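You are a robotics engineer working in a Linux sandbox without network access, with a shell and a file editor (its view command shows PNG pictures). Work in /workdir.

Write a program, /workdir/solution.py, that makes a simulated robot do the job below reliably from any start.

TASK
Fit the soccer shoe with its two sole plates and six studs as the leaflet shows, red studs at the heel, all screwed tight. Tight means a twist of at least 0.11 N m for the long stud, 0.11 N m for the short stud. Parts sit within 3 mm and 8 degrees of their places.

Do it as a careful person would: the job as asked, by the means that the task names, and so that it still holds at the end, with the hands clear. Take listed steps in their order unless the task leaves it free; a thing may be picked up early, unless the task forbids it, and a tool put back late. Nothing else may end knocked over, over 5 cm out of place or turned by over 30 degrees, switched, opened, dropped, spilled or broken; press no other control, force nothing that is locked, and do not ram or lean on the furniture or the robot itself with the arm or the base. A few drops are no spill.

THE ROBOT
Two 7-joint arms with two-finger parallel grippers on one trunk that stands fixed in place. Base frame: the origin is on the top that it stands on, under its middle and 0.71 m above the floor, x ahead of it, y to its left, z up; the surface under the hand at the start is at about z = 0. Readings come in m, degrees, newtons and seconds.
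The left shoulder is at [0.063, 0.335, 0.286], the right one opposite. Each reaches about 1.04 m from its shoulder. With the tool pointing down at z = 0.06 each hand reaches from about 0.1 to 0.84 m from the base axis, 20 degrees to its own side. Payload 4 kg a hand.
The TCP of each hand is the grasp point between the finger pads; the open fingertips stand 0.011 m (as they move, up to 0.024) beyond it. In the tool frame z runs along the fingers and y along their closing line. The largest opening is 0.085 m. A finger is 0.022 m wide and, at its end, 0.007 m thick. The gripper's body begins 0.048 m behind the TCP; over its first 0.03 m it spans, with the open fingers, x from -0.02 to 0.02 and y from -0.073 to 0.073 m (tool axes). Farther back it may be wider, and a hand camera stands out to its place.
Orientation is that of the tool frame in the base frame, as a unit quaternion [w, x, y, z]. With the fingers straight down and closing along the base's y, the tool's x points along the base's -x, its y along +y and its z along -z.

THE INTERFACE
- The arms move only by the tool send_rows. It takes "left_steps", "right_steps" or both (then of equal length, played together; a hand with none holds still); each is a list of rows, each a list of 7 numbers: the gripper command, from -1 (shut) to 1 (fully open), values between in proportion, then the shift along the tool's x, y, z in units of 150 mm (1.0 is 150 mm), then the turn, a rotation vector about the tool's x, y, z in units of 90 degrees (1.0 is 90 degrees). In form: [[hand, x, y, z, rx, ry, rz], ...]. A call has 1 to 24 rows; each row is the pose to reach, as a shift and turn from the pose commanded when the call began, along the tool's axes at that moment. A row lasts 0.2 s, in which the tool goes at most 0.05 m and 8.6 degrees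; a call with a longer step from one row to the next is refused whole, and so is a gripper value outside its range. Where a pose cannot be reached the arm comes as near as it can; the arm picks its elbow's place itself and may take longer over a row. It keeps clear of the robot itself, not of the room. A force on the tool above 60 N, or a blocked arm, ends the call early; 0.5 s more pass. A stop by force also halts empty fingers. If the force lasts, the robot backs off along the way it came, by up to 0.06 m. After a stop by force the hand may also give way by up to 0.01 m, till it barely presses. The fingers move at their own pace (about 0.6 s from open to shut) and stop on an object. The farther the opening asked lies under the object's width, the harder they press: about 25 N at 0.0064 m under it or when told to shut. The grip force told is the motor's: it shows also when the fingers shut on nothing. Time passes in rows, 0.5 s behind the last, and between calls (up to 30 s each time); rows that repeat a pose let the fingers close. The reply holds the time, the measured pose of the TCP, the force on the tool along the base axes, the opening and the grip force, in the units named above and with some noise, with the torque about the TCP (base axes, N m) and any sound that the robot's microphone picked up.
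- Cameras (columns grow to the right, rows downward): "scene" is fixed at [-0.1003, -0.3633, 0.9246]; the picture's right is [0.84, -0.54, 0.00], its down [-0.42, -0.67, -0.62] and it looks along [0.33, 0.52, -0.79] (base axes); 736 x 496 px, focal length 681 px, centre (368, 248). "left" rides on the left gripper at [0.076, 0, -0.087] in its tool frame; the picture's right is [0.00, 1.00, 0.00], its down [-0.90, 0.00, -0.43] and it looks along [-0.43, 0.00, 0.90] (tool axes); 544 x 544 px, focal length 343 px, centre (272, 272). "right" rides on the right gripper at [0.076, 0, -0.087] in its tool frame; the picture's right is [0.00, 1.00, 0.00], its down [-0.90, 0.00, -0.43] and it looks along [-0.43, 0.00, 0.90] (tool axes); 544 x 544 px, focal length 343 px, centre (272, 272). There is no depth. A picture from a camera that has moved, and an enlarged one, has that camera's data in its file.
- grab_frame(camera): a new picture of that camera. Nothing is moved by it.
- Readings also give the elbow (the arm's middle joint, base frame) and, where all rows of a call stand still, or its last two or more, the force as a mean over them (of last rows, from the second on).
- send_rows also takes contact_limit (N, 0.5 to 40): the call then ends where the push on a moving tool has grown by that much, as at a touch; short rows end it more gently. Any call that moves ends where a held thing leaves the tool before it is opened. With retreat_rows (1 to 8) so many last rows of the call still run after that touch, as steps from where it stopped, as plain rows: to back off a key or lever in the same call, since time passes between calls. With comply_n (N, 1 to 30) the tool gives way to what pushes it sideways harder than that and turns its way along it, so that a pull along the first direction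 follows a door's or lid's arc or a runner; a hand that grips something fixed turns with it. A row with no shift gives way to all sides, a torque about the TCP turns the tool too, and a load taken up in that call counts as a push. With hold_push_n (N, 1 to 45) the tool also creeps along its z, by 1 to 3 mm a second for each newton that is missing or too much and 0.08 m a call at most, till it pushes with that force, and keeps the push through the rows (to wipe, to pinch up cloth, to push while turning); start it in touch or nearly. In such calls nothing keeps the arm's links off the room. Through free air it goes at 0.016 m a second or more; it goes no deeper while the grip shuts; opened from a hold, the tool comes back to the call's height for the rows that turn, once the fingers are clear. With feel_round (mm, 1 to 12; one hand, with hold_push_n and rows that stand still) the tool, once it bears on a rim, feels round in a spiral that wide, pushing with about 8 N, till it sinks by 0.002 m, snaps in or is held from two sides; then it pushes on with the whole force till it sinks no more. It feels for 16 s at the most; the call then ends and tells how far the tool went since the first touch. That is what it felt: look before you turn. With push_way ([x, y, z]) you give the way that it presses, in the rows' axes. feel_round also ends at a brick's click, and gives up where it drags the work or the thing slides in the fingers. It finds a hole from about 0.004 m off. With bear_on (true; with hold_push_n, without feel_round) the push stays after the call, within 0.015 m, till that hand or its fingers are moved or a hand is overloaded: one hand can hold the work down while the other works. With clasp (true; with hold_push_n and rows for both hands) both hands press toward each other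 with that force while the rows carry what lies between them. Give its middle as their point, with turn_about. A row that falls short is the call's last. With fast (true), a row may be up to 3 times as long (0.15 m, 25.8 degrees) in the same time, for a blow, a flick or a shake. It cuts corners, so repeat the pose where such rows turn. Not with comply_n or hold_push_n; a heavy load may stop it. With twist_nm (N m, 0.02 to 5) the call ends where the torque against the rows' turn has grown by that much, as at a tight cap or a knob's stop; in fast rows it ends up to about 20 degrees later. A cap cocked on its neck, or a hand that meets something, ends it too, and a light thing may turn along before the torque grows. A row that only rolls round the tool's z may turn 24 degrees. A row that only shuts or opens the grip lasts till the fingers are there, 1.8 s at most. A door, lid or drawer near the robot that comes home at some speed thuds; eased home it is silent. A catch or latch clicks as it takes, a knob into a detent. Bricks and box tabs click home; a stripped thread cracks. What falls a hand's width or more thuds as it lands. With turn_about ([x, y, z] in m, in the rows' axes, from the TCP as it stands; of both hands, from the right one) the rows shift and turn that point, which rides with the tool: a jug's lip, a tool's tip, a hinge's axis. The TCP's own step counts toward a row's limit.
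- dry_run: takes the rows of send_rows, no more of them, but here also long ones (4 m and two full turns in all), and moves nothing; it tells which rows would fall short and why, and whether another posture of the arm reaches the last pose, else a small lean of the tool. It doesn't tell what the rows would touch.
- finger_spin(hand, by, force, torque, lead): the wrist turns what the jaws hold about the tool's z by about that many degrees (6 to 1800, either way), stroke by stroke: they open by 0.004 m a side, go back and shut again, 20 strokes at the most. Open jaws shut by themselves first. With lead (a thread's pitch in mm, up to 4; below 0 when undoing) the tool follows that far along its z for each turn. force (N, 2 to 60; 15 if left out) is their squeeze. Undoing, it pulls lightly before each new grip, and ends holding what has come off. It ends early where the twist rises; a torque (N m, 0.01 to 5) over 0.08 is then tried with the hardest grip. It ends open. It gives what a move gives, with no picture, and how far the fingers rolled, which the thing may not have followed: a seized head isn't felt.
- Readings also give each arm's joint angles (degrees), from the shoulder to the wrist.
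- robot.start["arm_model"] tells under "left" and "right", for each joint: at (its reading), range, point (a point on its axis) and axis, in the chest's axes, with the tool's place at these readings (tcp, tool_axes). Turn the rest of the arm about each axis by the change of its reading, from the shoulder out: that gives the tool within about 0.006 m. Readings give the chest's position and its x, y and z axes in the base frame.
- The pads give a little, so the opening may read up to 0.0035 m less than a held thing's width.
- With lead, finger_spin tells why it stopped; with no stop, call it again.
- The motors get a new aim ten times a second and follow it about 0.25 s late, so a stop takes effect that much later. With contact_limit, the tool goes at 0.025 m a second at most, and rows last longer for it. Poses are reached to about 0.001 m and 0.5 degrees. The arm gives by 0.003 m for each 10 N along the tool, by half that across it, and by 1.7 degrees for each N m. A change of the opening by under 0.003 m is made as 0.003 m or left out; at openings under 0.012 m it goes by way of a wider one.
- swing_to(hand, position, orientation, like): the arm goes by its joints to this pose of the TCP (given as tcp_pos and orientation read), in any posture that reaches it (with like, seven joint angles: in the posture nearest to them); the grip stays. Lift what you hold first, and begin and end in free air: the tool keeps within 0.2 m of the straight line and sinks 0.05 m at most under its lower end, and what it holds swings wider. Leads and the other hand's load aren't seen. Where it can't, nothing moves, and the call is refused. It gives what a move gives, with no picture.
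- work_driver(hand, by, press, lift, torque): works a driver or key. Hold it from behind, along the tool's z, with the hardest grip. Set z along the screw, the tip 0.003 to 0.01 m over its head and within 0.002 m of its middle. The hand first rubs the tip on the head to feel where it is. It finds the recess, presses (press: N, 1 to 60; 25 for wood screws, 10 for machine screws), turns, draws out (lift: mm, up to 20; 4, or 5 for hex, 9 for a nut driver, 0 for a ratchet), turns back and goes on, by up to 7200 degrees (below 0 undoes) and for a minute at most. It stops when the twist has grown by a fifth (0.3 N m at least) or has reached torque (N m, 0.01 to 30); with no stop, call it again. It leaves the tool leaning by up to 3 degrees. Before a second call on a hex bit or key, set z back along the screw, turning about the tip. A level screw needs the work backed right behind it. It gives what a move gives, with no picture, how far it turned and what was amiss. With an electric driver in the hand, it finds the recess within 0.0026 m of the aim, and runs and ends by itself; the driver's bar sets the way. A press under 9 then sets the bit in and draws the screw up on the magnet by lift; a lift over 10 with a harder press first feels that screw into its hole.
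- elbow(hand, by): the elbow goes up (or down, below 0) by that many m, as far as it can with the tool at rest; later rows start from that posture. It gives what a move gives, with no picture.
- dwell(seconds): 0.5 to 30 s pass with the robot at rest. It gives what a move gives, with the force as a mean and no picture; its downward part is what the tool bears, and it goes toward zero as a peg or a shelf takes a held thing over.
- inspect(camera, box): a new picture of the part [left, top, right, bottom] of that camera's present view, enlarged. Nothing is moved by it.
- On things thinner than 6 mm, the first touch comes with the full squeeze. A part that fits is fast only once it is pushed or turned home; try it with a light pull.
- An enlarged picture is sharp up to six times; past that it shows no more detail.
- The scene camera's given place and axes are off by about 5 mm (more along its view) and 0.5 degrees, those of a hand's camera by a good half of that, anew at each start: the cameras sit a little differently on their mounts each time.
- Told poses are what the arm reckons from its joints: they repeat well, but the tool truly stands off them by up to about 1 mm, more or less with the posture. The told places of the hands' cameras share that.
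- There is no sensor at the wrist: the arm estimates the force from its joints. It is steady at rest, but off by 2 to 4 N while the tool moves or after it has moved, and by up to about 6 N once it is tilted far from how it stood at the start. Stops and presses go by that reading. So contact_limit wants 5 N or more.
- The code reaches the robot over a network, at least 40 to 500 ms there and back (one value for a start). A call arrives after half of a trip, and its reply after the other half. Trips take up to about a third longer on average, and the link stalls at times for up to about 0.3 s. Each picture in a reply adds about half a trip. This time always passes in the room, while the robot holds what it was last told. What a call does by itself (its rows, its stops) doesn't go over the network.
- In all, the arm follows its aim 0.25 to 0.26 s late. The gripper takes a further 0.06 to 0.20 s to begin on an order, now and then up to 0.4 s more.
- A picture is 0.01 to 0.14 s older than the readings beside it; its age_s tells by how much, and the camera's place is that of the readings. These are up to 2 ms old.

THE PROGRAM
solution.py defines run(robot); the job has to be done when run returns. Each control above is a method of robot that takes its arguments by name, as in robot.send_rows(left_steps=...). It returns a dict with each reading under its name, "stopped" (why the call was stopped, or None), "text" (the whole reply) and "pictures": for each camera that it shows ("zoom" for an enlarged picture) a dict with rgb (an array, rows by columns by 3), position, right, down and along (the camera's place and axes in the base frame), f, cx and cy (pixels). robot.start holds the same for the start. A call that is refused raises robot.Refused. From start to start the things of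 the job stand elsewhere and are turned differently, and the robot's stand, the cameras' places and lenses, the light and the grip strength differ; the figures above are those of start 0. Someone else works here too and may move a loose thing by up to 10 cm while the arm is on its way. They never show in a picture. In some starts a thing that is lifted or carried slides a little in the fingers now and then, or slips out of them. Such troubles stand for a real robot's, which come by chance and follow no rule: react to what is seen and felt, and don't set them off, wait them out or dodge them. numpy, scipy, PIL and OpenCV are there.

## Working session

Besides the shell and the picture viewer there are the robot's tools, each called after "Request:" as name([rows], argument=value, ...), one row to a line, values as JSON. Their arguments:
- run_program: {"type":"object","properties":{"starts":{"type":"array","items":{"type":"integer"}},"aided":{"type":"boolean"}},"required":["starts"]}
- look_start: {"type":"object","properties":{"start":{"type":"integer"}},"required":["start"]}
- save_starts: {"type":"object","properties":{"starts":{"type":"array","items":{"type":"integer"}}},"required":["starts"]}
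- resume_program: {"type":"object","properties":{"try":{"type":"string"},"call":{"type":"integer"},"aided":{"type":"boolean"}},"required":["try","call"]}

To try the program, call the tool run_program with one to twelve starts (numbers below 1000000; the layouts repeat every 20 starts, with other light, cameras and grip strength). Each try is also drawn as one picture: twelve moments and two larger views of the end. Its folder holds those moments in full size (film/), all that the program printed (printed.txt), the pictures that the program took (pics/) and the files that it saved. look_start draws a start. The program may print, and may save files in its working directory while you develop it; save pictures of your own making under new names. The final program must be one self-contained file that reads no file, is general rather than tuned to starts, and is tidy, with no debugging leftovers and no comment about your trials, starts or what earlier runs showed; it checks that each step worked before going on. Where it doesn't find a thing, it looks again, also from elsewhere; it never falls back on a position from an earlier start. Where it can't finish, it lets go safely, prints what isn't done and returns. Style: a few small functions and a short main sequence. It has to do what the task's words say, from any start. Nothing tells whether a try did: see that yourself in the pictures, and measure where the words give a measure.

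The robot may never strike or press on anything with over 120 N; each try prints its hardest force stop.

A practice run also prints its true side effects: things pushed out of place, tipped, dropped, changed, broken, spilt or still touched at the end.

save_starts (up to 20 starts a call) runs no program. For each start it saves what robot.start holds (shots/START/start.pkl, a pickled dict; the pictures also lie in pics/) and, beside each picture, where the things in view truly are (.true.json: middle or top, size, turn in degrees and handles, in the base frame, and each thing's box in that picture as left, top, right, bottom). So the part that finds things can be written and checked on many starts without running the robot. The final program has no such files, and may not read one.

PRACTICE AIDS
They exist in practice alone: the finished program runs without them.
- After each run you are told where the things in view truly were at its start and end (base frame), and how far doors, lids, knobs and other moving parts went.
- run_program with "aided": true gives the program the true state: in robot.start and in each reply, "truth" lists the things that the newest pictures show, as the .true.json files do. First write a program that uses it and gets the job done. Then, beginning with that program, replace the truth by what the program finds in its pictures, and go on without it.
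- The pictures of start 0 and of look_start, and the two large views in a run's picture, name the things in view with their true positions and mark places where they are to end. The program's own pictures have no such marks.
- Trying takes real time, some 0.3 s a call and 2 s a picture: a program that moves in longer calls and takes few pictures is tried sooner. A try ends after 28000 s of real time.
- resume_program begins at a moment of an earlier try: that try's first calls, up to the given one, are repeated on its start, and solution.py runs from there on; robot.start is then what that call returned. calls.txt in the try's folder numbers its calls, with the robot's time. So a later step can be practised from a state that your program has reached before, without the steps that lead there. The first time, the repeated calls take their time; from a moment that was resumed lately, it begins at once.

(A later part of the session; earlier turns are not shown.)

```bash
cd /workdir; cat src/f_bench.py src/g_hand.py
```

```text
# ---------------------------------------------------------------- the bench

@dataclass(eq=False)
class Plan:
    """A way to do something: where an arm goes first, with what opening, and what follows there."""
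    merit: float
    arm: Arm
    pose: np.ndarray
    opening: float
    then: object = None


class Bench:
    """The two arms and what is known of the things before them."""

    def __init__(self, robot):
        self.arms = [Arm(robot, side) for side in ('left', 'right')]
        self.shoe, self.board = None, None
        self.shoe_by_arm, self.loose, self.fitted, self.started = {}, [], [], set()
        self.daring = 0.0

    def use(self, arm):
        """Make this the working arm; the other one gets out of its way."""
        self.arm, self.shoe = arm, self.shoe_by_arm.get(arm, self.shoe)
        for other in self.arms:
            if other is not arm:
                other.park()
        return arm

    def follow(self, plans, purpose):
        """Set out on the best plan for which the robot finds a way; returns that plan.

        If there is none, later plans may reach farther toward the back of the bench.
        There, and close to the shoe, the hand feels its way down.
        """
        for plan in sorted(plans, key=lambda plan: -plan.merit):
            if plan.merit > -np.inf and plan.arm.reaches(aloft(plan.pose)):
                gap = clearance(apply(plan.pose, hand_points(plan.opening)), shoe_strips(self.shoe)).min()
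                self.use(plan.arm).rise()
                plan.arm.set_opening(plan.opening)
                plan.arm.tried.append(plan.pose)
                with contextlib.suppress(NoWay):
                    plan.arm.travel(plan.pose, **{'contact_limit': 10} if self.daring or gap < 0.02 else {})
                    return plan
        self.daring += 0.025
        raise Setback(f'there is no {purpose} within reach')

    def post(self, number):
        return apply(self.shoe, POST_PLACES[number])

    def shift_shoe(self, by):
        """The shoe stands loose and may creep while it is worked on."""
        self.shoe_by_arm = {arm: frame(by * [1, 1, 0]) @ shoe for arm, shoe in self.shoe_by_arm.items()}
        self.shoe = self.shoe_by_arm[self.arm]

    def note(self, sign):
        if all(norm(known.at - sign.at) > 12 * MM or known.strength < sign.strength for known in self.loose):
            self.forget(sign.at, 12 * MM)
            self.loose.append(sign)

    def forget(self, at, radius):
        self.loose = [known for known in self.loose if norm(known.at - at) > radius]

    def on_sole(self, points):
        return (points[..., 2] > SOLE_TOP - 0.02) & (clearance(points * [1, 1, 0], shoe_strips(self.shoe)) < 0)

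    def ground(self, points):
        """The height of what lies under these points."""
        plates = sum(plate.covers(self.shoe @ plate.seat, points) for plate in self.fitted)
        stand = clearance(points * [1, 1, 0], stand_strips(self.shoe)) < 0
        return np.select([self.on_sole(points), stand, BOARD.covers(self.board, points)],
                         [SOLE_TOP + PLATE_THICKNESS * plates, STAND_TOP, BOARD_TOP])

    def fittings(self, near):
        """What stands up from the sole, save a bare post at this point."""
        studs = [pillar(self.post(number), 9 * MM, SOLE_TOP + 25 * MM) for number in self.started]
        posts = [pillar(post, 2.5 * MM, SOLE_TOP + 10 * MM) for post in apply(self.shoe, POST_PLACES)
                 if norm((post - near)[:2]) > 7 * MM]
        return studs + posts + [lug_strip(self.shoe, plate) for plate in self.fitted]

    def obstacles(self, near=-Z, hollow=False):
        """All that a hand working at this point has to keep off; the thing at the point is left out."""
        shoe = shoe_strips(self.shoe, hollow) + ([] if hollow else stand_strips(self.shoe))
        robot = [pillar((0, 0), 0.048, 0.05), strip(np.eye(4), (-0.1, 0), (0.025, 0), 0.035, 0.11),
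                 pillar((-0.03, 0), 0.035, 1)]
        for foot in (frame(arm.shoulder) for arm in self.arms):
            robot += [strip(foot, (-0.025, 0), (0, 0), 0.047, 0.4),
                      strip(foot, (0, 0), (0, 0), 0.065, 0.4, 0.2 if hollow else -1)]
        back = frame(X * (max(self.shoe[0, 3] + 0.11, near[0] + 0.045) + self.daring + 1))
        clutter = [strip(back, (far, -2), (far, 2), 1, top) for far, top in ((0, 0.17), (0.04, 0.25), (0.08, 0.4))]
        studs = [pillar(sign.at, 8 * MM, sign.at[2] + 0.015) for sign in self.loose
                 if sign.strength > 0.7 and norm(sign.at - near) > 0.014]
        return (self.fittings(near) if self.on_sole(near) else shoe) + robot + clutter + studs

    def room(self, tool, opening, near=-Z):
        """The least gap between the hand and its surroundings, as it comes straight down to this pose."""
        return clearance(apply(tool, hand_points(opening)), self.obstacles(near)).min()

    def room_to_grasp(self, grasp, opening, near):
        """The same as it comes down to hover and goes on along its fingers, under the shoe if need be."""
        points = np.vstack([apply(backed(grasp, by), hand_points(opening)) for by in (0, HOVER / 3)])
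        return min(clearance(points, self.obstacles(near, hollow=True)).min(),
                   self.room(backed(grasp, HOVER), opening, near))

    def ease(self, arm, *poses):
        """A plan's merit apart from room: no change of arms, short swings, all joints well within their range."""
        if not all(arm.reaches(pose) and arm.reaches(aloft(pose)) for pose in poses):
            return -np.inf
        postures = [arm.reading('joint angles'), *(arm.posture(aloft(pose))[0] for pose in poses[:2])]
        swings = np.abs(np.diff(postures, axis=0)).max(1)
        strain = sum(arm.posture(pose)[1] ** 6 for pose in poses)
        return 3 * (arm is self.arm) - 8 * strain - swings[0] / 80 - swings[1:].sum() / 40

    def hidden(self, point, eye, radius=0.0, margin=4 * MM):
        """The share of a place that is not free, or has something tall between it and the eye."""
        ends = point + circle(6 if radius else 1)[:, None] * radius
        sights = ends + np.linspace(0, 1, 40)[:, None] ** 2 * (eye - ends)
        return np.mean(clearance(sights, self.obstacles(point, hollow=True)).min(1) < margin)

    def view_plans(self, target, leans, distance, radius):
        ways = ((0, 1), (-16, 1), (16, 1), (30, 1), (14, 1.3), (28, 1.3), (43, 1), (43, 0.75), (56, 0.75))
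        for arm, yaw, (slant, farther) in itertools.product(self.arms, range(0, 360, 15), ways):
            poses = [arm.viewpoint(target, yaw, min(lean + slant, max(21, slant - 10)), distance * farther)
                     for lean in leans]
            if all(self.room(pose, FULL_OPENING, target) > 0.01 for pose in poses):
                hidden = sum(self.hidden(target, apply(pose, arm.mount[:3, 3]), radius) for pose in poses)
                merit = self.ease(arm, *poses) - 30 * hidden - abs(slant) / 3 - 30 * abs(farther - 1)
                yield Plan(merit - 8 * arm.repeats(poses[0], 0.15, 40), arm, poses[0], FULL_OPENING, poses[1:])

    def watch(self, target, leans, distance, radius=0.0):
        """Take the easiest hand through views of the target; yields its arm at each of them."""
        plan = self.follow(self.view_plans(target, leans, distance, radius), f'view of {target.round(2)}')
        yield plan.arm
        for pose in plan.then:
            plan.arm.travel(pose)
            yield plan.arm

    def two_views(self, target, margin, radius=0.0):
        return [arm.look(target, margin) for arm in self.watch(target, (-31, 3), 0.35, radius)]

    def lookouts(self):
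        """Spots that cover the bench: before the shoe, beside it, under it, far out and round the robot's feet."""
        steps = ((-0.14, 0.18), (-0.14, -0.18), (0.02, -0.2), (0.02, 0.2), (-0.14, 0), (-0.02, 0.02), (0, 0.13),
                 (0, -0.11), (-0.1, 0.42), (-0.1, -0.42))
        spots = [*(self.shoe[:2, 3] + steps), *((0.03, side) for side in (0.16, -0.16, 0.48, -0.48))]
        return [np.array([*spot, 0.01]) for spot in spots]

    @property
    def sole(self):
        return self.shoe[:3, 3] + Z * 0.01


def spot_shoe(bench):
    """The shoe's rough pose, looked for from one place after another."""
    arm = bench.use(bench.arms[0])
    for x, y, yaw in ((0.33, 0.05, 0), (0.3, -0.1, 0), (0.33, 0.2, 30), (0.25, 0.05, 90), (0.38, 0, 0)):
        arm.travel(tool_pose((x, y, 0.4), yaw))
        shoe = find_shoe(arm.look())
        if shoe is not None:
            return shoe
    raise Setback('the shoe was not found')


def calibrate(bench, arm):
    """Learn how this hand's camera really sits, and the shoe's pose, from views of the posts."""
    bench.use(arm)
    middle, posts = apply(bench.shoe, -X * 0.024), apply(bench.shoe, POST_PLACES)
    side = 1 if arm.wrist_turn > 0 else -1
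    pictures, poses, mounts = [], [], []
    for turn, lean in ((100, 12), (35, -25), (-35, 0), (-100, -15), (-60, 8), (0, -12), (70, -5)):
        view = arm.viewpoint(middle, arm.yaw_at(middle, side * turn), lean, 0.26)
        if len(pictures) < 4 and arm.reaches(aloft(view)) and arm.reaches(view):
            arm.travel(view)
            arm.rest()
            picture = arm.look(posts, 0.025)
            mounts.append(inverse(arm.mount) @ inverse(arm.pose) @ picture.told)
            pose = find_shoe(picture)
            if pose is not None and alike(pose, bench.shoe, 18 * MM, 4):
                pictures.append(picture)
                poses.append(pose)
    if len(pictures) < 3:
        raise Setback(f'the {arm.side} camera did not see the posts well')
    arm.mount = arm.mount @ frame(np.mean(mounts, 0)[:3, 3], np.mean([turn_of(mount) for mount in mounts], 0))
    arm.correction, bench.shoe = solve_camera(pictures, poses)
    bench.shoe_by_arm[arm] = bench.shoe


def locate_shoe(bench):
    bench.shoe, bench.shoe_by_arm = spot_shoe(bench), {}
    for arm in bench.arms:
        calibrate(bench, arm)


def weigh_sign(bench, sign, picture):
    """Note a sign that lies on the ground; one that the shoe or the robot may half hide counts for little."""
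    higher = picture.on_level(picture.project(sign.at), sign.at[2] + STAND_TOP)
    if bench.ground(higher) == STAND_TOP:
        sign.at = higher
    if bench.hidden(sign.at, picture.eye):
        sign.strength /= 5
        if bench.on_sole(sign.at) or bench.hidden(sign.at, picture.eye, margin=-12 * MM):
            return
    if sign.at[2] - bench.ground(sign.at) < 0.02:
        bench.note(sign)


def survey(bench, spot):
    """Look over the level round a spot and note the signs of studs; returns the pictures."""
    arm, pictures = next(bench.watch(spot, [-14], 0.45 - spot[2] / 3)), []
    for step in itertools.product((-0.09, 0.09), (-0.09, 0.09), [0]):
        pictures.append(arm.look(spot + step, 0.125))
        for sign in stud_signs(pictures[-1], spot + step):
            if np.abs(sign.at - spot - step).max() < 0.105:
                weigh_sign(bench, sign, pictures[-1])
    return pictures


def locate_board(bench):
    """Find the work board, which lies under the shoe and along it, and the studs that lie about."""
    bench.board = frame(bench.shoe[:3, 3] * [1, 1, 0] - X * 0.04, Z * heading(bench.shoe[:3, 0]))
    pictures = [picture for spot in bench.lookouts()[:2] for picture in survey(bench, spot)]
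    bench.board = find_slab(BOARD, bench.board, pictures, 0.06)


# ---------------------------------------------------------------- taking and leaving

MISSES = np.vstack([np.zeros((2, 3)), circle(4) * 1.5 * MM])


@dataclass
class Load:
    """A part in the fingers: its pose in the tool's frame and its width between the pads."""
    part: object
    held: np.ndarray
    width: float


def grasp_plan(bench, merit, arm, middle, grasp, width, *later):
    """The plan for a grasp and the later poses; one with a hidden view or one that was tried before comes last."""
    hover = backed(grasp, HOVER)
    merit += bench.ease(arm, grasp, *later) if arm.reaches(hover) else -np.inf
    if merit > -np.inf:
        merit -= 30 * arm.repeats(hover, 0.01, 25)
        merit -= 120 * bench.hidden(middle, apply(hover, arm.mount[:3, 3]))
    return Plan(merit, arm, hover, width + SPARE_OPENING, later)


def approach(grasp, width):
    """The poses that lead to a grasp. Where the fingers hardly span the part, one goes first and lines it up."""
    if width + SPARE_OPENING < FULL_OPENING:
        return [grasp]
    pad = Y * FULL_OPENING / 2 + Z * fingertips(FULL_OPENING)
    rolled = grasp @ frame(pad, X * 10) @ frame(-pad)
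    return [rolled @ frame(Y * 4 * MM), rolled @ frame(-Y * 2 * MM), grasp @ frame(-Y * 2 * MM)]


def shut_on(arm, part, pose, poses, width):
    """Feel the way through these poses and shut the fingers on the part that is at pose."""
    for goal in poses:
        arm.move(goal, goal, contact_limit=7)
        if (inverse(goal) @ arm.pose)[2, 3] < -2 * MM:
            raise Setback(f'the fingers met something at the {part.name}')
    arm.move(goal)
    arm.set_opening(0)
    if abs(arm.opening + MM - width) > 3 * MM:
        raise Setback(f'the fingers did not shut on the {part.name}')
    held = inverse(arm.pose) @ pose
    arm.load = Load(part, frame(-Y * apply(held, part.handle)[1]) @ held, width)


def draw_clear(bench):
    """If the hand or its load is under the shoe, back off a little and draw them out."""
    arm = bench.arm
    rim = apply(arm.load.held, arm.load.part.rim) if arm.load else np.array([Z * fingertips(arm.opening)])

    def is_clear(tool):
        points = apply(tool, np.vstack([rim, hand_points(arm.opening)]))
        return clearance(points, shoe_strips(bench.shoe)).min() > 3 * MM

    if arm.pose[2, 3] < SOLE_TOP / 2 and not is_clear(arm.pose):
        lifted = backed(arm.pose, 0.02)
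        for length, way in itertools.product(np.arange(0, 0.1, 0.01), circle(16)):
            tool = frame(way * length) @ lifted
            if is_clear(tool) and bench.room(tool, arm.opening, apply(lifted, rim.mean(0))) > 0:
                return arm.move(lifted, tool, contact_limit=10)


def pick(bench, part, pose, plans):
    """Take the part that was seen at pose, by the best of these plans; returns that plan."""
    plan = bench.follow(plans, f'grip on the {part.name}')
    arm, grasp, width = plan.arm, backed(plan.pose, -HOVER), plan.opening - SPARE_OPENING
    picture = arm.look(pose[:3, 3], part.radius + 10 * MM)
    seen = track(part, search(part, pose, [picture], 4 * MM)[0], [picture], (0.5, 0.5, 0.5, 0.3, 0.3, 1))
    sight = seen[:3, 3] - picture.eye
    seen = frame(sight * (pose - seen)[2, 3] / sight[2]) @ seen
    if agreement(part, seen, [picture]) < 0.5:
        raise Setback(f'the {part.name} is no longer where it was')
    poses = approach(frame((seen - pose)[:3, 3]) @ grasp, width)
    arm.go(backed(poses[0], 22 * MM))
    shut_on(arm, part, seen, poses, width)
    bench.forget(pose[:3, 3], part.radius)
    draw_clear(bench)
    return plan


def visible_part(load):
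    """The held part, less that stretch of a plate's outline which lies behind the fingers."""
    part = copy.copy(load.part)
    if isinstance(part, Plate):
        rim = apply(load.held, part.rim)
        shows = (rim[:, 0] > 0) | (np.abs(rim[:, 1]) > load.width / 2 + 20 * MM)
        part.rim, part.outward = part.rim[shows], part.outward[shows]
    return part


def slid_pose(part, expected, tool, picture):
    """The best fit for a held part that may have slid and turned between the pads."""
    handle = apply(expected, part.handle)
    sight = (handle - picture.eye) / norm(handle - picture.eye)
    guesses = [search(part, frame(sight * depth * MM) @ turned(expected, handle, tool[:3, 1] * turn), [picture],
                      10 * MM, [np.cross(sight, tool[:3, 1])]) for depth in (0, -4, 4) for turn in range(-28, 29, 4)]
    fits = []
    for pose, _ in sorted(guesses, key=lambda guess: -guess[1])[:6]:
        for reach in (MM + part.radius / 25, 0.8 * MM):
            pivot = frame(apply(pose, part.handle) - tool[:3, 3]) @ tool
            pose = track(part, pose, [picture], (2, 1, 2, 2, 4, 1.3), reach, pivot)
        slide = inverse(expected) @ pose
        fits.append((evidence(part, pose, [picture]) - norm(slide[:3, 3]) / (2 * MM) - norm(turn_of(slide)) / 6, pose))
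    return max(fits, key=lambda fit: fit[0])[1]


def check_load(arm, *also):
    """See how the load sits in the fingers now; returns the picture, which also shows these points."""
    part, middle = visible_part(arm.load), (arm.pose @ arm.load.held)[:3, 3]
    picture = arm.look([middle, *also], part.radius + 8 * MM)
    tool = arm.pose_in(picture)
    seen = expected = tool @ arm.load.held
    for reach in (MM + part.radius / 25, 0.8 * MM):
        seen = track(part, seen, [picture], (1, 1, 0.01, 0.01, 0.01, 1), reach)
    slid = slid_pose(part, expected, tool, picture)
    share = 0.85 if abs((seen - expected)[:3, 3] @ tool[:3, 0]) < MM else 1.03
    if evidence(part, seen, [picture]) < share * evidence(part, slid, [picture]):
        seen = slid
    if agreement(part, seen, [picture]) < 0.4:
        raise Setback(f'the {part.name} sits askew in the fingers')
    arm.load.held = inverse(tool) @ seen
    return picture


def let_go(arm):
    """Open the fingers just enough to be clear of what they held."""
    arm.set_opening(max(arm.opening, STUD_WIDTH) + SPARE_OPENING)
    arm.load = None


def landings(load):
    """For each lean of the hand over level ground: how well the load comes to rest, and the tool's offset."""
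    for lean in (-62, -55, -48, -40, -30, -20, -10, 0, 10, 20, 30, 40):
        tool = tool_pose((0, 0, 0), 0, lean)
        pose = tool @ load.held
        drop = max(load.part.lowest(pose) - headroom(tool, load.width, level_ground), 0)
        tilt = tilt_of(pose)
        merit = -tilt ** 2 / 130 if tilt < 40 else -18 - abs(tilt - 90) / 3 if 70 < tilt < 106 else -50
        foot = [*pose[:2, 3], load.part.lowest(pose) - drop]
        yield merit - 0.8 * drop / MM - abs(lean) / 20, frame(-np.array(foot)) @ tool


def free_spots(bench, part):
    """Places on the board with room all round for this part, or else with the most room."""
    half = BOARD.size / 2 - part.radius / 2 - 0.025
    steps = itertools.product(np.linspace(-half[0], half[0], 13), np.linspace(-half[1], half[1], 7), [BOARD_TOP])
    spots = apply(bench.board, list(steps))
    room = clearance(spots, bench.obstacles())
    return spots[room > min(part.radius + 0.035, np.sort(room)[-9])]


def put_plans(bench, arm, load):
    """Ways for this arm to leave the load on the board, as upright as it can be got and handy for both arms."""
    ways = sorted(landings(load), key=lambda landing: -landing[0])[:3]
    for spot in free_spots(bench, load.part):
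        awkward = sum(not other.reaches(aloft(tool_pose(spot, other.yaw_at(spot)))) for other in bench.arms)
        for (merit, offset), yaw in itertools.product(ways, range(0, 360, 30)):
            tool = frame(spot, Z * yaw) @ offset
            room = bench.room(tool, load.width + SPARE_OPENING)
            if room > 0.01:
                yield Plan(merit + min(room, 0.03) / 0.01 + bench.ease(arm, tool) - 9 * awkward,
                           arm, raised(tool, 15 * MM), 0)


def put_down(bench):
    """Set the load down on a free spot of the board."""
    arm = bench.arm
    plan = bench.follow(put_plans(bench, arm, arm.load), f'free spot for the {arm.load.part.name}')
    arm.move(raised(plan.pose, -16 * MM), contact_limit=6, step=3 * MM)
    bench.note(Sign(3, arm.load.part, (arm.pose @ arm.load.held)[:3, 3]))
    let_go(arm)
    arm.rest()
    arm.go(raised(arm.pose, 0.03))


def free_hand(bench):
    """Leave what is still held and lift the hand clear."""
    if not bench.arm.holding:
        let_go(bench.arm)
    draw_clear(bench)
    if bench.arm.holding:
        put_down(bench)
    bench.arm.rise()
```

```bash
cd /workdir; cat src/h_plates.py src/i_studs.py src/z_main.py
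```

```text
# ---------------------------------------------------------------- the plates

def locate_plate(bench, plate):
    """The plate's pose, looked for beside its end of the shoe first, then on the sole and then all round."""
    def wanted(at):
        if at[2] > SOLE_TOP:
            return bench.on_sole(at)
        over = picture.on_level(picture.project(at), SOLE_TOP)
        return at[0] < bench.shoe[0, 3] + 0.15 and not bench.on_sole(over)

    end = apply(bench.shoe, X * 0.22 * np.sign(plate.seat[0, 3])) * [1, 1, 0] + Z * 0.01
    for least, spot in itertools.product((0.6, 0.3), (end, bench.sole, *bench.lookouts())):
        picture = next(bench.watch(spot, [-12], 0.36)).look()
        for other in bench.fitted:
            picture.blot(apply(bench.shoe @ other.seat, other.rim * 1.05))
        share, pose = spot_plate(plate, picture, spot[2] - 4 * MM, wanted)
        if share > least:
            pictures = bench.two_views(apply(pose, Z * 8 * MM), plate.radius + 0.015, 0.03)
            pose = find_plate(plate, pose, pictures, bench.ground)
            if pose is not None:
                bench.forget(pose[:3, 3], plate.radius + 5 * MM)
                return pose
    raise Setback(f'the {plate.name} was not found')


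def lug_hold(plate, quarter, lean=0):
    """The tool's pose in the plate's frame as it holds the lug, and the width between the pads."""
    width = plate.lug_size[1 - quarter % 2]
    tips = plate.handle + Z * (PLATE_THICKNESS + 2 * MM + 11 * MM * abs(np.sin(np.radians(lean))))
    return tool_pose(tips, 90 * quarter, lean) @ frame(-Z * fingertips(width)), width


def edge_hold(plate, quarter, lean, offset):
    """The same for a plate that lies upside down and is held by its long edges."""
    width = plate.size[1]
    tips = frame(X * offset + Z * (PLATE_THICKNESS + 4 * MM), X * 180)
    return tips @ tool_pose((0, 0, 0), 90 * quarter, lean) @ frame(-Z * fingertips(width)), width


def plate_holds(plate, upright):
    """All holds on a plate that lies this way up: the merit, the tool's pose in its frame and the width."""
    for quarter, lean in itertools.product(range(4), range(-42, 43, 6)):
        if upright:
            hold, width = lug_hold(plate, quarter, lean)
            yield -abs(lean) / 4 - width / 0.01, hold, width
        for share in (0, -0.5, 0.5) if not upright and quarter % 2 == 0 else ():
            offset = plate.handle[0] / 6 + share * (plate.radius - 8 * MM)
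            yield -abs(lean) / 4 - 8 * abs(share), *edge_hold(plate, quarter, lean, offset)


def plate_plans(bench, plate, pose):
    """Ways to take the plate: by its lug, so that it can be brought to its seat, or by its edges."""
    upright = tilt_of(pose) < 90
    for merit, hold, width in plate_holds(plate, upright):
        lift = max(1.5 * MM - headroom(pose @ hold, width, bench.ground), 0)
        grasp, later = raised(pose @ hold, lift), [bench.shoe @ plate.seat @ hold] if upright else []
        room = min(bench.room_to_grasp(tool, width + SPARE_OPENING, pose[:3, 3]) for tool in approach(grasp, width))
        merit += (min(room, 0.012) - lift) / MM
        for arm in bench.arms if room > 2 * MM and lift < 3.5 * MM else ():
            yield grasp_plan(bench, merit, arm, pose[:3, 3] + Z * 0.01, grasp, width, *later)


def openness(bench, plate, pose, shift):
    """How far into the open this shift leads the plate; it can't go up the board's edge."""
    path = np.outer(np.linspace(0.2, 1, 5), shift)
    climb = plate.lowest(pose, bench.ground) - min(plate.lowest(frame(step) @ pose, bench.ground) for step in path)
    room = np.minimum(clearance((pose[:3, 3] + path) * [1, 1, 0], bench.obstacles(pose[:3, 3])), 0.1)
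    return room.mean() + room[-1] - (climb > 3 * MM)


def strokes(bench, plate, pose):
    """Strokes that push the plate from behind or draw it along under the fingertips: merit, start and shifts."""
    middle, rim = pose[:3, 3], apply(pose, plate.rim) - pose[:3, 3]
    now, slope = openness(bench, plate, pose, np.zeros(3)), pose[:3, 2] * np.sign(pose[2, 2])

    def gain(shift):
        return (openness(bench, plate, pose, shift) - now) / (4 * MM)

    draws = [(gain(way * length) - length / (8 * MM) - 20 * way @ slope, way * length)
             for way in circle(16) for length in (0.04, 0.07)]
    for offset in (np.zeros(3), *circle(8) * 0.35 * plate.radius, *circle(8, 0.5) * 0.64 * plate.radius):
        yield -norm(offset) / (4 * MM), apply(pose, offset + Z * PLATE_THICKNESS * (pose[2, 2] > 0)), draws
    for way in circle(16):
        last = rim[(rim @ way).argmin()]
        behind = middle + way * (last @ way - 0.02)
        behind[2] = bench.ground(np.linspace(behind, behind + way * 0.06, 9)).max() + 1.5 * MM
        if behind[2] < (middle + last)[2] + PLATE_THICKNESS * pose[2, 2].clip(0) - MM:
            yield 0, behind, [(gain(way * length), way * (length + 0.012)) for length in (0.04, 0.07, 0.11)]


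def shove_plans(bench, plate, pose):
    def room(tool):
        return min(bench.room(tool, 0, pose[:3, 3]), 0.01)

    for (merit, start, shifts), yaw, lean in itertools.product(strokes(bench, plate, pose), range(0, 360, 30),
                                                               range(-45, 46, 15)):
        tool = tool_pose(start, yaw, lean) @ frame(-X * np.sign(lean) * 11 * MM - Z * fingertips(0))
        hover = raised(tool, HOVER)
        for gain, shift in sorted(shifts, key=lambda shift: -shift[0])[:12] if room(tool) > 2 * MM else ():
            least = min(room(frame(shift * share) @ tool) for share in (0, 0.5, 1))
            for arm in bench.arms if least > 2 * MM else ():
                ease = bench.ease(arm, tool, frame(shift) @ tool) + least / MM - abs(lean) / 10
                yield Plan(merit + gain + ease - 12 * arm.repeats(hover, 0.025, 180), arm, hover, 0, shift)
            if least > 2 * MM:
                break


def shove_plate(bench, plate, pose):
    """Get a plate that can't be taken where it lies into the open, with the fingers shut."""
    plan = bench.follow(shove_plans(bench, plate, pose), f'way to shift the {plate.name}')
    arm, start = plan.arm, raised(plan.pose, -HOVER)
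    dip = 20 * MM * plate.covers(pose, apply(start, Z * fingertips(0)))
    if arm.move(raised(start, -dip), contact_limit=7, step=3 * MM):
        arm.move(frame(plan.then) @ arm.pose, step=4 * MM, hold_push_n=8, push_way=(-arm.pose[2, :3]).tolist())
    else:
        arm.move(frame(plan.then) @ start, contact_limit=10)
    arm.move(frame(Z * 0.03 - plan.then / 15) @ arm.pose)


def meeting_plans(bench, taker):
    """Poses in which the working hand shows the lug of its plate to the other hand, and that one's hold."""
    giver, plate = bench.arm, bench.arm.load.part
    for x, z, turn, quarter in itertools.product((0.34, 0.39), (0.34, 0.42), range(0, 360, 30), (1, 3)):
        shown = frame((x, 0, z), X * 90 * np.sign(giver.shoulder[1])) @ frame(turn=Z * turn)
        (hold, width), tool = lug_hold(plate, quarter), shown @ inverse(giver.load.held)
        ease = bench.ease(taker, shown @ hold, bench.shoe @ plate.seat @ hold, shown @ hold @ frame(-Z * 0.1))
        if min(bench.room(tool, FULL_OPENING), bench.room(shown @ hold, width)) > 0.02:
            yield Plan(bench.ease(giver, tool) + ease - 20 * z, giver, tool, 0, (hold, width))


def turn_over(bench):
    """Pass a plate that is held by its edges to the other hand, which takes it by the lug."""
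    giver, taker = sorted(bench.arms, key=lambda arm: arm is not bench.arm)
    plate, back = giver.load.part, frame(-Z * 0.1)
    hold, width = bench.follow(meeting_plans(bench, taker), 'place to change hands').then
    check_load(giver)
    shown = giver.pose @ giver.load.held
    taker.set_opening(width + SPARE_OPENING)
    taker.travel(shown @ hold @ back)
    taker.go(shown @ hold @ frame(-Z * 22 * MM))
    try:
        shut_on(taker, plate, shown, [shown @ hold], width)
    finally:
        leaver = giver if taker.holding else taker
        let_go(leaver)
        leaver.move(leaver.pose @ back, contact_limit=10)
    bench.use(taker)


def lower_plate(arm, seat):
    """Bring the held plate down over the posts; returns whether it came to lie on the sole."""
    for height in (22 * MM, 16 * MM):
        goal = raised(seat, height) @ inverse(arm.load.held)
        arm.go(goal, goal)
        check_load(arm)
    goal = seat @ inverse(arm.load.held)
    arm.go(raised(goal, 12 * MM), raised(goal, 12 * MM))
    touched = arm.move(raised(goal, -8 * MM), contact_limit=7, step=1.5 * MM)
    return touched and arm.holding and (arm.pose - goal)[2, 3] < 4 * MM


def lay_plate(arm, seat):
    """Lay the held plate over its posts, let go and see that it lies flat in its place."""
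    plate = arm.load.part
    arm.travel(raised(seat, 45 * MM) @ inverse(arm.load.held))
    check_load(arm)
    if not any(lower_plate(arm, frame(miss) @ seat) for miss in MISSES):
        raise Setback(f'the {plate.name} did not go over the posts')
    let_go(arm)
    arm.go(raised(arm.pose, 0.06))
    picture = arm.look(seat[:3, 3], plate.radius + 8 * MM)
    seen = track(plate, seat, [picture], (2, 2, 2, 1, 1, 3), 2 * MM)
    if agreement(plate, seen, [picture]) < 0.5 or not alike(seen, seat, 4 * MM, 4):
        raise Setback(f'the {plate.name} does not lie in its place')


def fit_plate(bench, plate):
    pose = locate_plate(bench, plate)
    if not alike(pose, bench.shoe @ plate.seat, 2.5 * MM, 4):
        plans = list(plate_plans(bench, plate, pose))
        if all(plan.merit < -25 for plan in plans) and not bench.on_sole(pose[:3, 3]):
            shove_plate(bench, plate, pose)
            raise Setback(f'the {plate.name} had to be shifted into the open first')
        pick(bench, plate, pose, plans)
        if tilt_of(pose) > 90:
            turn_over(bench)
        lay_plate(bench.arm, bench.shoe @ plate.seat)
    bench.fitted.append(plate)

# ---------------------------------------------------------------- the studs

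FIRST_TURN = 256


def locate_stud(bench, stud):
    """The pose of a loose stud of this kind, first of all one on the sole; if no sign holds, the search goes on."""
    for spot in (None, *bench.lookouts()):
        if spot is not None:
            survey(bench, spot)
        signs = [sign for sign in bench.loose if sign.part is stud]
        for sign in sorted(signs, key=lambda sign: (not bench.on_sole(sign.at), -sign.strength)):
            pictures = bench.two_views(sign.at, 0.045)
            bench.forget(sign.at, MM)
            for level in dict.fromkeys(bench.ground(sign.at + np.vstack([np.zeros(3), circle(6) * 0.01]))):
                pose = find_stud(stud, sign.at * [1, 1, 0] + Z * level, pictures, bench.ground)
                if pose is not None:
                    bench.note(Sign(3, stud, pose[:3, 3]))
                    return pose
    raise Setback(f'no {stud.name} was found')


def stud_holds(stud, pose, cramped):
    """Merit, middle, yaw and width of holds on a stud; if cramped, a lying one is also held askew or by its ends."""
    middle, axis, tilt = pose[:3, 3], pose[:3, 2], tilt_of(pose)
    if not 8 < tilt < 172:
        higher = Z * 3 * MM * (cramped and tilt < 90)
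        yield from ((0, middle + higher, yaw, STUD_WIDTH) for yaw in range(0, 360, 15))
        return
    for turn, skew in itertools.product((0, 180), (0, -12, 12, -24, 24) if cramped else [0]):
        yield -abs(skew) / 3, middle, heading(axis) + turn + skew, STUD_WIDTH
        if cramped and abs(tilt - 90) < 10:
            ends = stud.heights[[0, -1]]
            yield -abs(skew) / 3, middle + axis * ends.mean(), heading(axis) + 90 + turn + skew, np.ptp(ends)


def stud_grasps(bench, stud, pose, cramped):
    """Ways to take a stud, as deep as the ground allows: the merit, the tool's pose and the width."""
    leans = range(-68, 53, 8) if cramped else range(-30, 31, 5) if 8 < tilt_of(pose) < 172 else range(-24, 25, 8)
    for (merit, middle, yaw, width), lean, offset, depth in itertools.product(
            stud_holds(stud, pose, cramped), leans, (0, -3.5, 3.5, -6.5, 6.5), (5, 2.5) if cramped else [5]):
        grasp = tool_pose(middle, yaw, lean) @ frame(X * offset * MM + Z * (depth * MM - fingertips(width)))
        lift = max(2 * MM - headroom(grasp, width, bench.ground), 0)
        grasp, depth = backed(grasp, lift), depth + lift / MM / grasp[2, 2]
        room = bench.room_to_grasp(grasp, width + SPARE_OPENING, pose[:3, 3]) / MM if depth > 1.7 else 0
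        if room > 1:
            yield merit - max(14 - room, 0) ** 2 / 16 + depth - 5 - offset ** 2 / 7 - abs(lean) / 10, grasp, width


def first_turn(arm, post, held):
    """The tool's poses as it turns a held stud, seated upright on this post, through the wrist's range."""
    tool = tool_pose((0, 0, 0), arm.yaw_at(post) + FIRST_TURN / 2)
    tool = frame(turn=np.degrees(np.cross((tool @ held)[:3, 2], Z))) @ tool
    tool = frame(post + Z * (PLATE_THICKNESS + 5 * MM) - (tool @ held)[:3, 3]) @ tool
    return [turned(tool, post, -Z * angle) for angle in range(0, FIRST_TURN + 1, 8)]


def stud_plans(bench, stud, pose, post):
    """Ways to take the stud: those that lead straight to the post, and those that lead to a better footing."""
    plans = []
    for cramped in (False, True):
        for merit, grasp, width in stud_grasps(bench, stud, pose, cramped):
            load = Load(stud, inverse(grasp) @ pose, width)
            slant, landing = 180 - tilt_of(load.held), max(merit for merit, _ in landings(load))
            for arm in bench.arms:
                plans.append(grasp_plan(bench, merit + landing, arm, pose[:3, 3], grasp, width))
                if slant < 6:
                    turn = first_turn(arm, post, load.held)[::16]
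                    plans.append(grasp_plan(bench, merit - slant / 2 + 100, arm, pose[:3, 3], grasp, width, *turn))
        if any(plan.merit > -40 for plan in plans):
            break
    return plans


def aim_at_post(arm, post):
    """Hold the stud over the post and look at both; returns where the post really stands."""
    goal = raised(first_turn(arm, post, arm.load.held)[0], 32 * MM)
    arm.go(goal, goal)
    picture = check_load(arm, post)
    if tilt_of(arm.load.held) < 168:
        raise Setback(f'the {arm.load.part.name} has turned in the fingers')
    seen = search(POST_END, frame(post), [picture], 4 * MM, step=0.2 * MM)[0]
    seen = track(POST_END, seen, [picture], (1, 1, 0.01, 0.01, 0.01, 0.01), 0.6 * MM)
    if agreement(POST_END, seen, [picture]) < 0.6:
        raise Setback('the post is no longer where it was')
    return seen[:3, 3]


def stands_pull(arm):
    """Try the held stud with a light pull; if the thread holds it, let go."""
    low = arm.pose
    arm.move(raised(low, 6 * MM), contact_limit=12, step=MM)
    caught = arm.holding and (arm.pose - low)[2, 3] < 2.5 * MM
    if caught:
        arm.move(raised(arm.pose, -2 * MM))
        let_go(arm)
    return caught


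def catch_thread(bench, number):
    """Set the held stud on the post and give it a first turn, till it stands a light pull."""
    arm = bench.arm
    for miss in MISSES:
        arm.travel(raised(first_turn(arm, bench.post(number), arm.load.held)[0], 32 * MM))
        bench.shift_shoe(aim_at_post(arm, bench.post(number)) - bench.post(number))
        post = bench.post(number) + miss
        start = first_turn(arm, post, arm.load.held)[0]
        arm.go(raised(start, 10 * MM), raised(start, 10 * MM))
        arm.move(raised(start, 2 * MM), contact_limit=6, step=1.5 * MM)
        arm.move(*(turned(arm.pose, post, -Z * angle) for angle in range(8, FIRST_TURN + 1, 8)), hold_push_n=5)
        if stands_pull(arm):
            return
    raise Setback(f'the {arm.load.part.name} did not catch the thread')


def start_stud(bench, stud, number):
    """Fetch a stud and start it on this post; one that lies or stands on its head is first set on its foot."""
    for _ in range(6):
        pose = locate_stud(bench, stud)
        plan = pick(bench, stud, pose, stud_plans(bench, stud, pose, bench.post(number)))
        if norm(pose[:3, 3] - bench.post(number) - Z * 13 * MM) < 8 * MM and stands_pull(plan.arm):
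            return
        if plan.then:
            return catch_thread(bench, number)
        put_down(bench)
    raise Setback(f'the {stud.name} did not come to stand')


def post_plans(bench, post):
    """Ways to bring an empty hand over a post."""
    for arm in bench.arms:
        turn = first_turn(arm, post, frame(Z * 0.02, X * 180))[::16]
        yield Plan(bench.ease(arm, *turn), arm, raised(turn[1], HOVER), STUD_WIDTH + SPARE_OPENING)


def stud_gap(bench, stud, number):
    """Look at a started stud from above; returns how far it stands off the plate."""
    arm, seat = bench.arm, frame(bench.post(number) + Z * (PLATE_THICKNESS + 5 * MM))
    arm.go(raised(arm.pose, max(seat[2, 3] + 45 * MM - arm.pose[2, 3], 0)))
    view = tool_pose(seat[:3, 3] + Z * 45 * MM, yaw_of(arm.pose))
    arm.go(view, view)
    picture = arm.look(seat[:3, 3], stud.radius + 14 * MM)
    seen = search(stud, raised(seat, 2 * MM), [picture], 10 * MM)[0]
    for reach in (MM, 0.6 * MM):
        seen = track(stud, seen, [picture], (2, 2, 2, 1, 1, 0.01), reach)
    if agreement(stud, seen, [picture]) < 0.65:
        bench.started.discard(number)
        raise Setback(f'the {stud.name} is not on its post')
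    if norm((seen - seat)[:2, 3]) > 1.5 * MM:
        bench.shift_shoe((seen - seat)[:3, 3])
    return (seen - seat)[2, 3]


def tighten(bench, stud, number):
    """Screw a started stud down until it has stood the full twist twice in a row.

    The twist asked for is well over the 0.11 N m of the task; it is eased a little where the pads slip.
    """
    arm, rolled, stops = bench.arm, 0, 0
    grasp = bench.post(number) + Z * (PLATE_THICKNESS + 3 * MM + fingertips(STUD_WIDTH))
    arm.set_opening(STUD_WIDTH + SPARE_OPENING)
    while stops < 2:
        arm.go(tool_pose(grasp, yaw_of(arm.pose)), contact_limit=8)
        arm.spin(by=max(min(2300 - rolled, 1100), 200), torque=0.17 if rolled < 2700 else 0.14, lead=0.1)
        rolled += arm.reply['fingers rolled']
        stops = stops + 1 if arm.reply['stopped'] else 0
        if rolled > 3800 or (stops and 'twist' not in arm.reply['stopped']):
            raise Setback(f'the {stud.name} did not get tight')
        grasp[:2] = arm.pose[:2, 3]


def fit_stud(bench, stud, number):
    if number not in bench.started:
        start_stud(bench, stud, number)
        bench.started.add(number)
    else:
        bench.follow(post_plans(bench, bench.post(number)), f'place over post {number + 1}')
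    stud_gap(bench, stud, number)
    tighten(bench, stud, number)
    if stud_gap(bench, stud, number) > 2.5 * MM:
        raise Setback(f'the {stud.name} does not sit on the plate')


# ---------------------------------------------------------------- the job

def check_sole(bench):
    """Look the sole over: the shoe may have been moved, or a stud may have dropped on it."""
    picture, plated = next(bench.watch(bench.sole, [-12], 0.32)).look(), len(bench.fitted) == len(PLATES)
    seen = find_plated_shoe(picture, bench.shoe) if plated else find_shoe(picture)
    moved = seen is not None and not alike(seen, bench.shoe, 2.5 * MM, 1)
    if moved:
        bench.shoe, bench.shoe_by_arm = seen, dict.fromkeys(bench.arms, seen)
    if plated:
        survey(bench, bench.sole)
    elif moved:
        for arm in bench.arms:
            with contextlib.suppress(Setback):
                calibrate(bench, arm)


def stand_back(bench):
    free_hand(bench)
    bench.arm.park()


def attempt(bench, action, *arguments):
    """Do a step, beginning it anew after each setback; returns whether it worked."""
    bench.daring = 0.0
    for arm in bench.arms:
        arm.barred, arm.tried = [], []
    for setbacks in range(12):
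        try:
            if setbacks:
                free_hand(bench)
            if setbacks and bench.board is not None:
                check_sole(bench)
            action(bench, *arguments)
            return True
        except (Setback, bench.arm.robot.Refused) as setback:
            print(f'Setback: {setback}')
    return False


def run(robot):
    bench = Bench(robot)
    steps = [('finding the shoe', locate_shoe), ('looking over the bench', locate_board),
             *((f'fitting the {plate.name}', fit_plate, plate) for plate in PLATES),
             *((f'screwing a {stud.name} on post {number + 1}', fit_stud, stud, number)
               for number, stud in enumerate([RED_STUD] * 2 + [GREY_STUD] * 4))]
    while steps and attempt(bench, *steps[0][1:]):
        del steps[0]
    attempt(bench, stand_back)
    print('Not done: ' + ', '.join(step[0] for step in steps) if steps else 'The shoe is fitted.')
```

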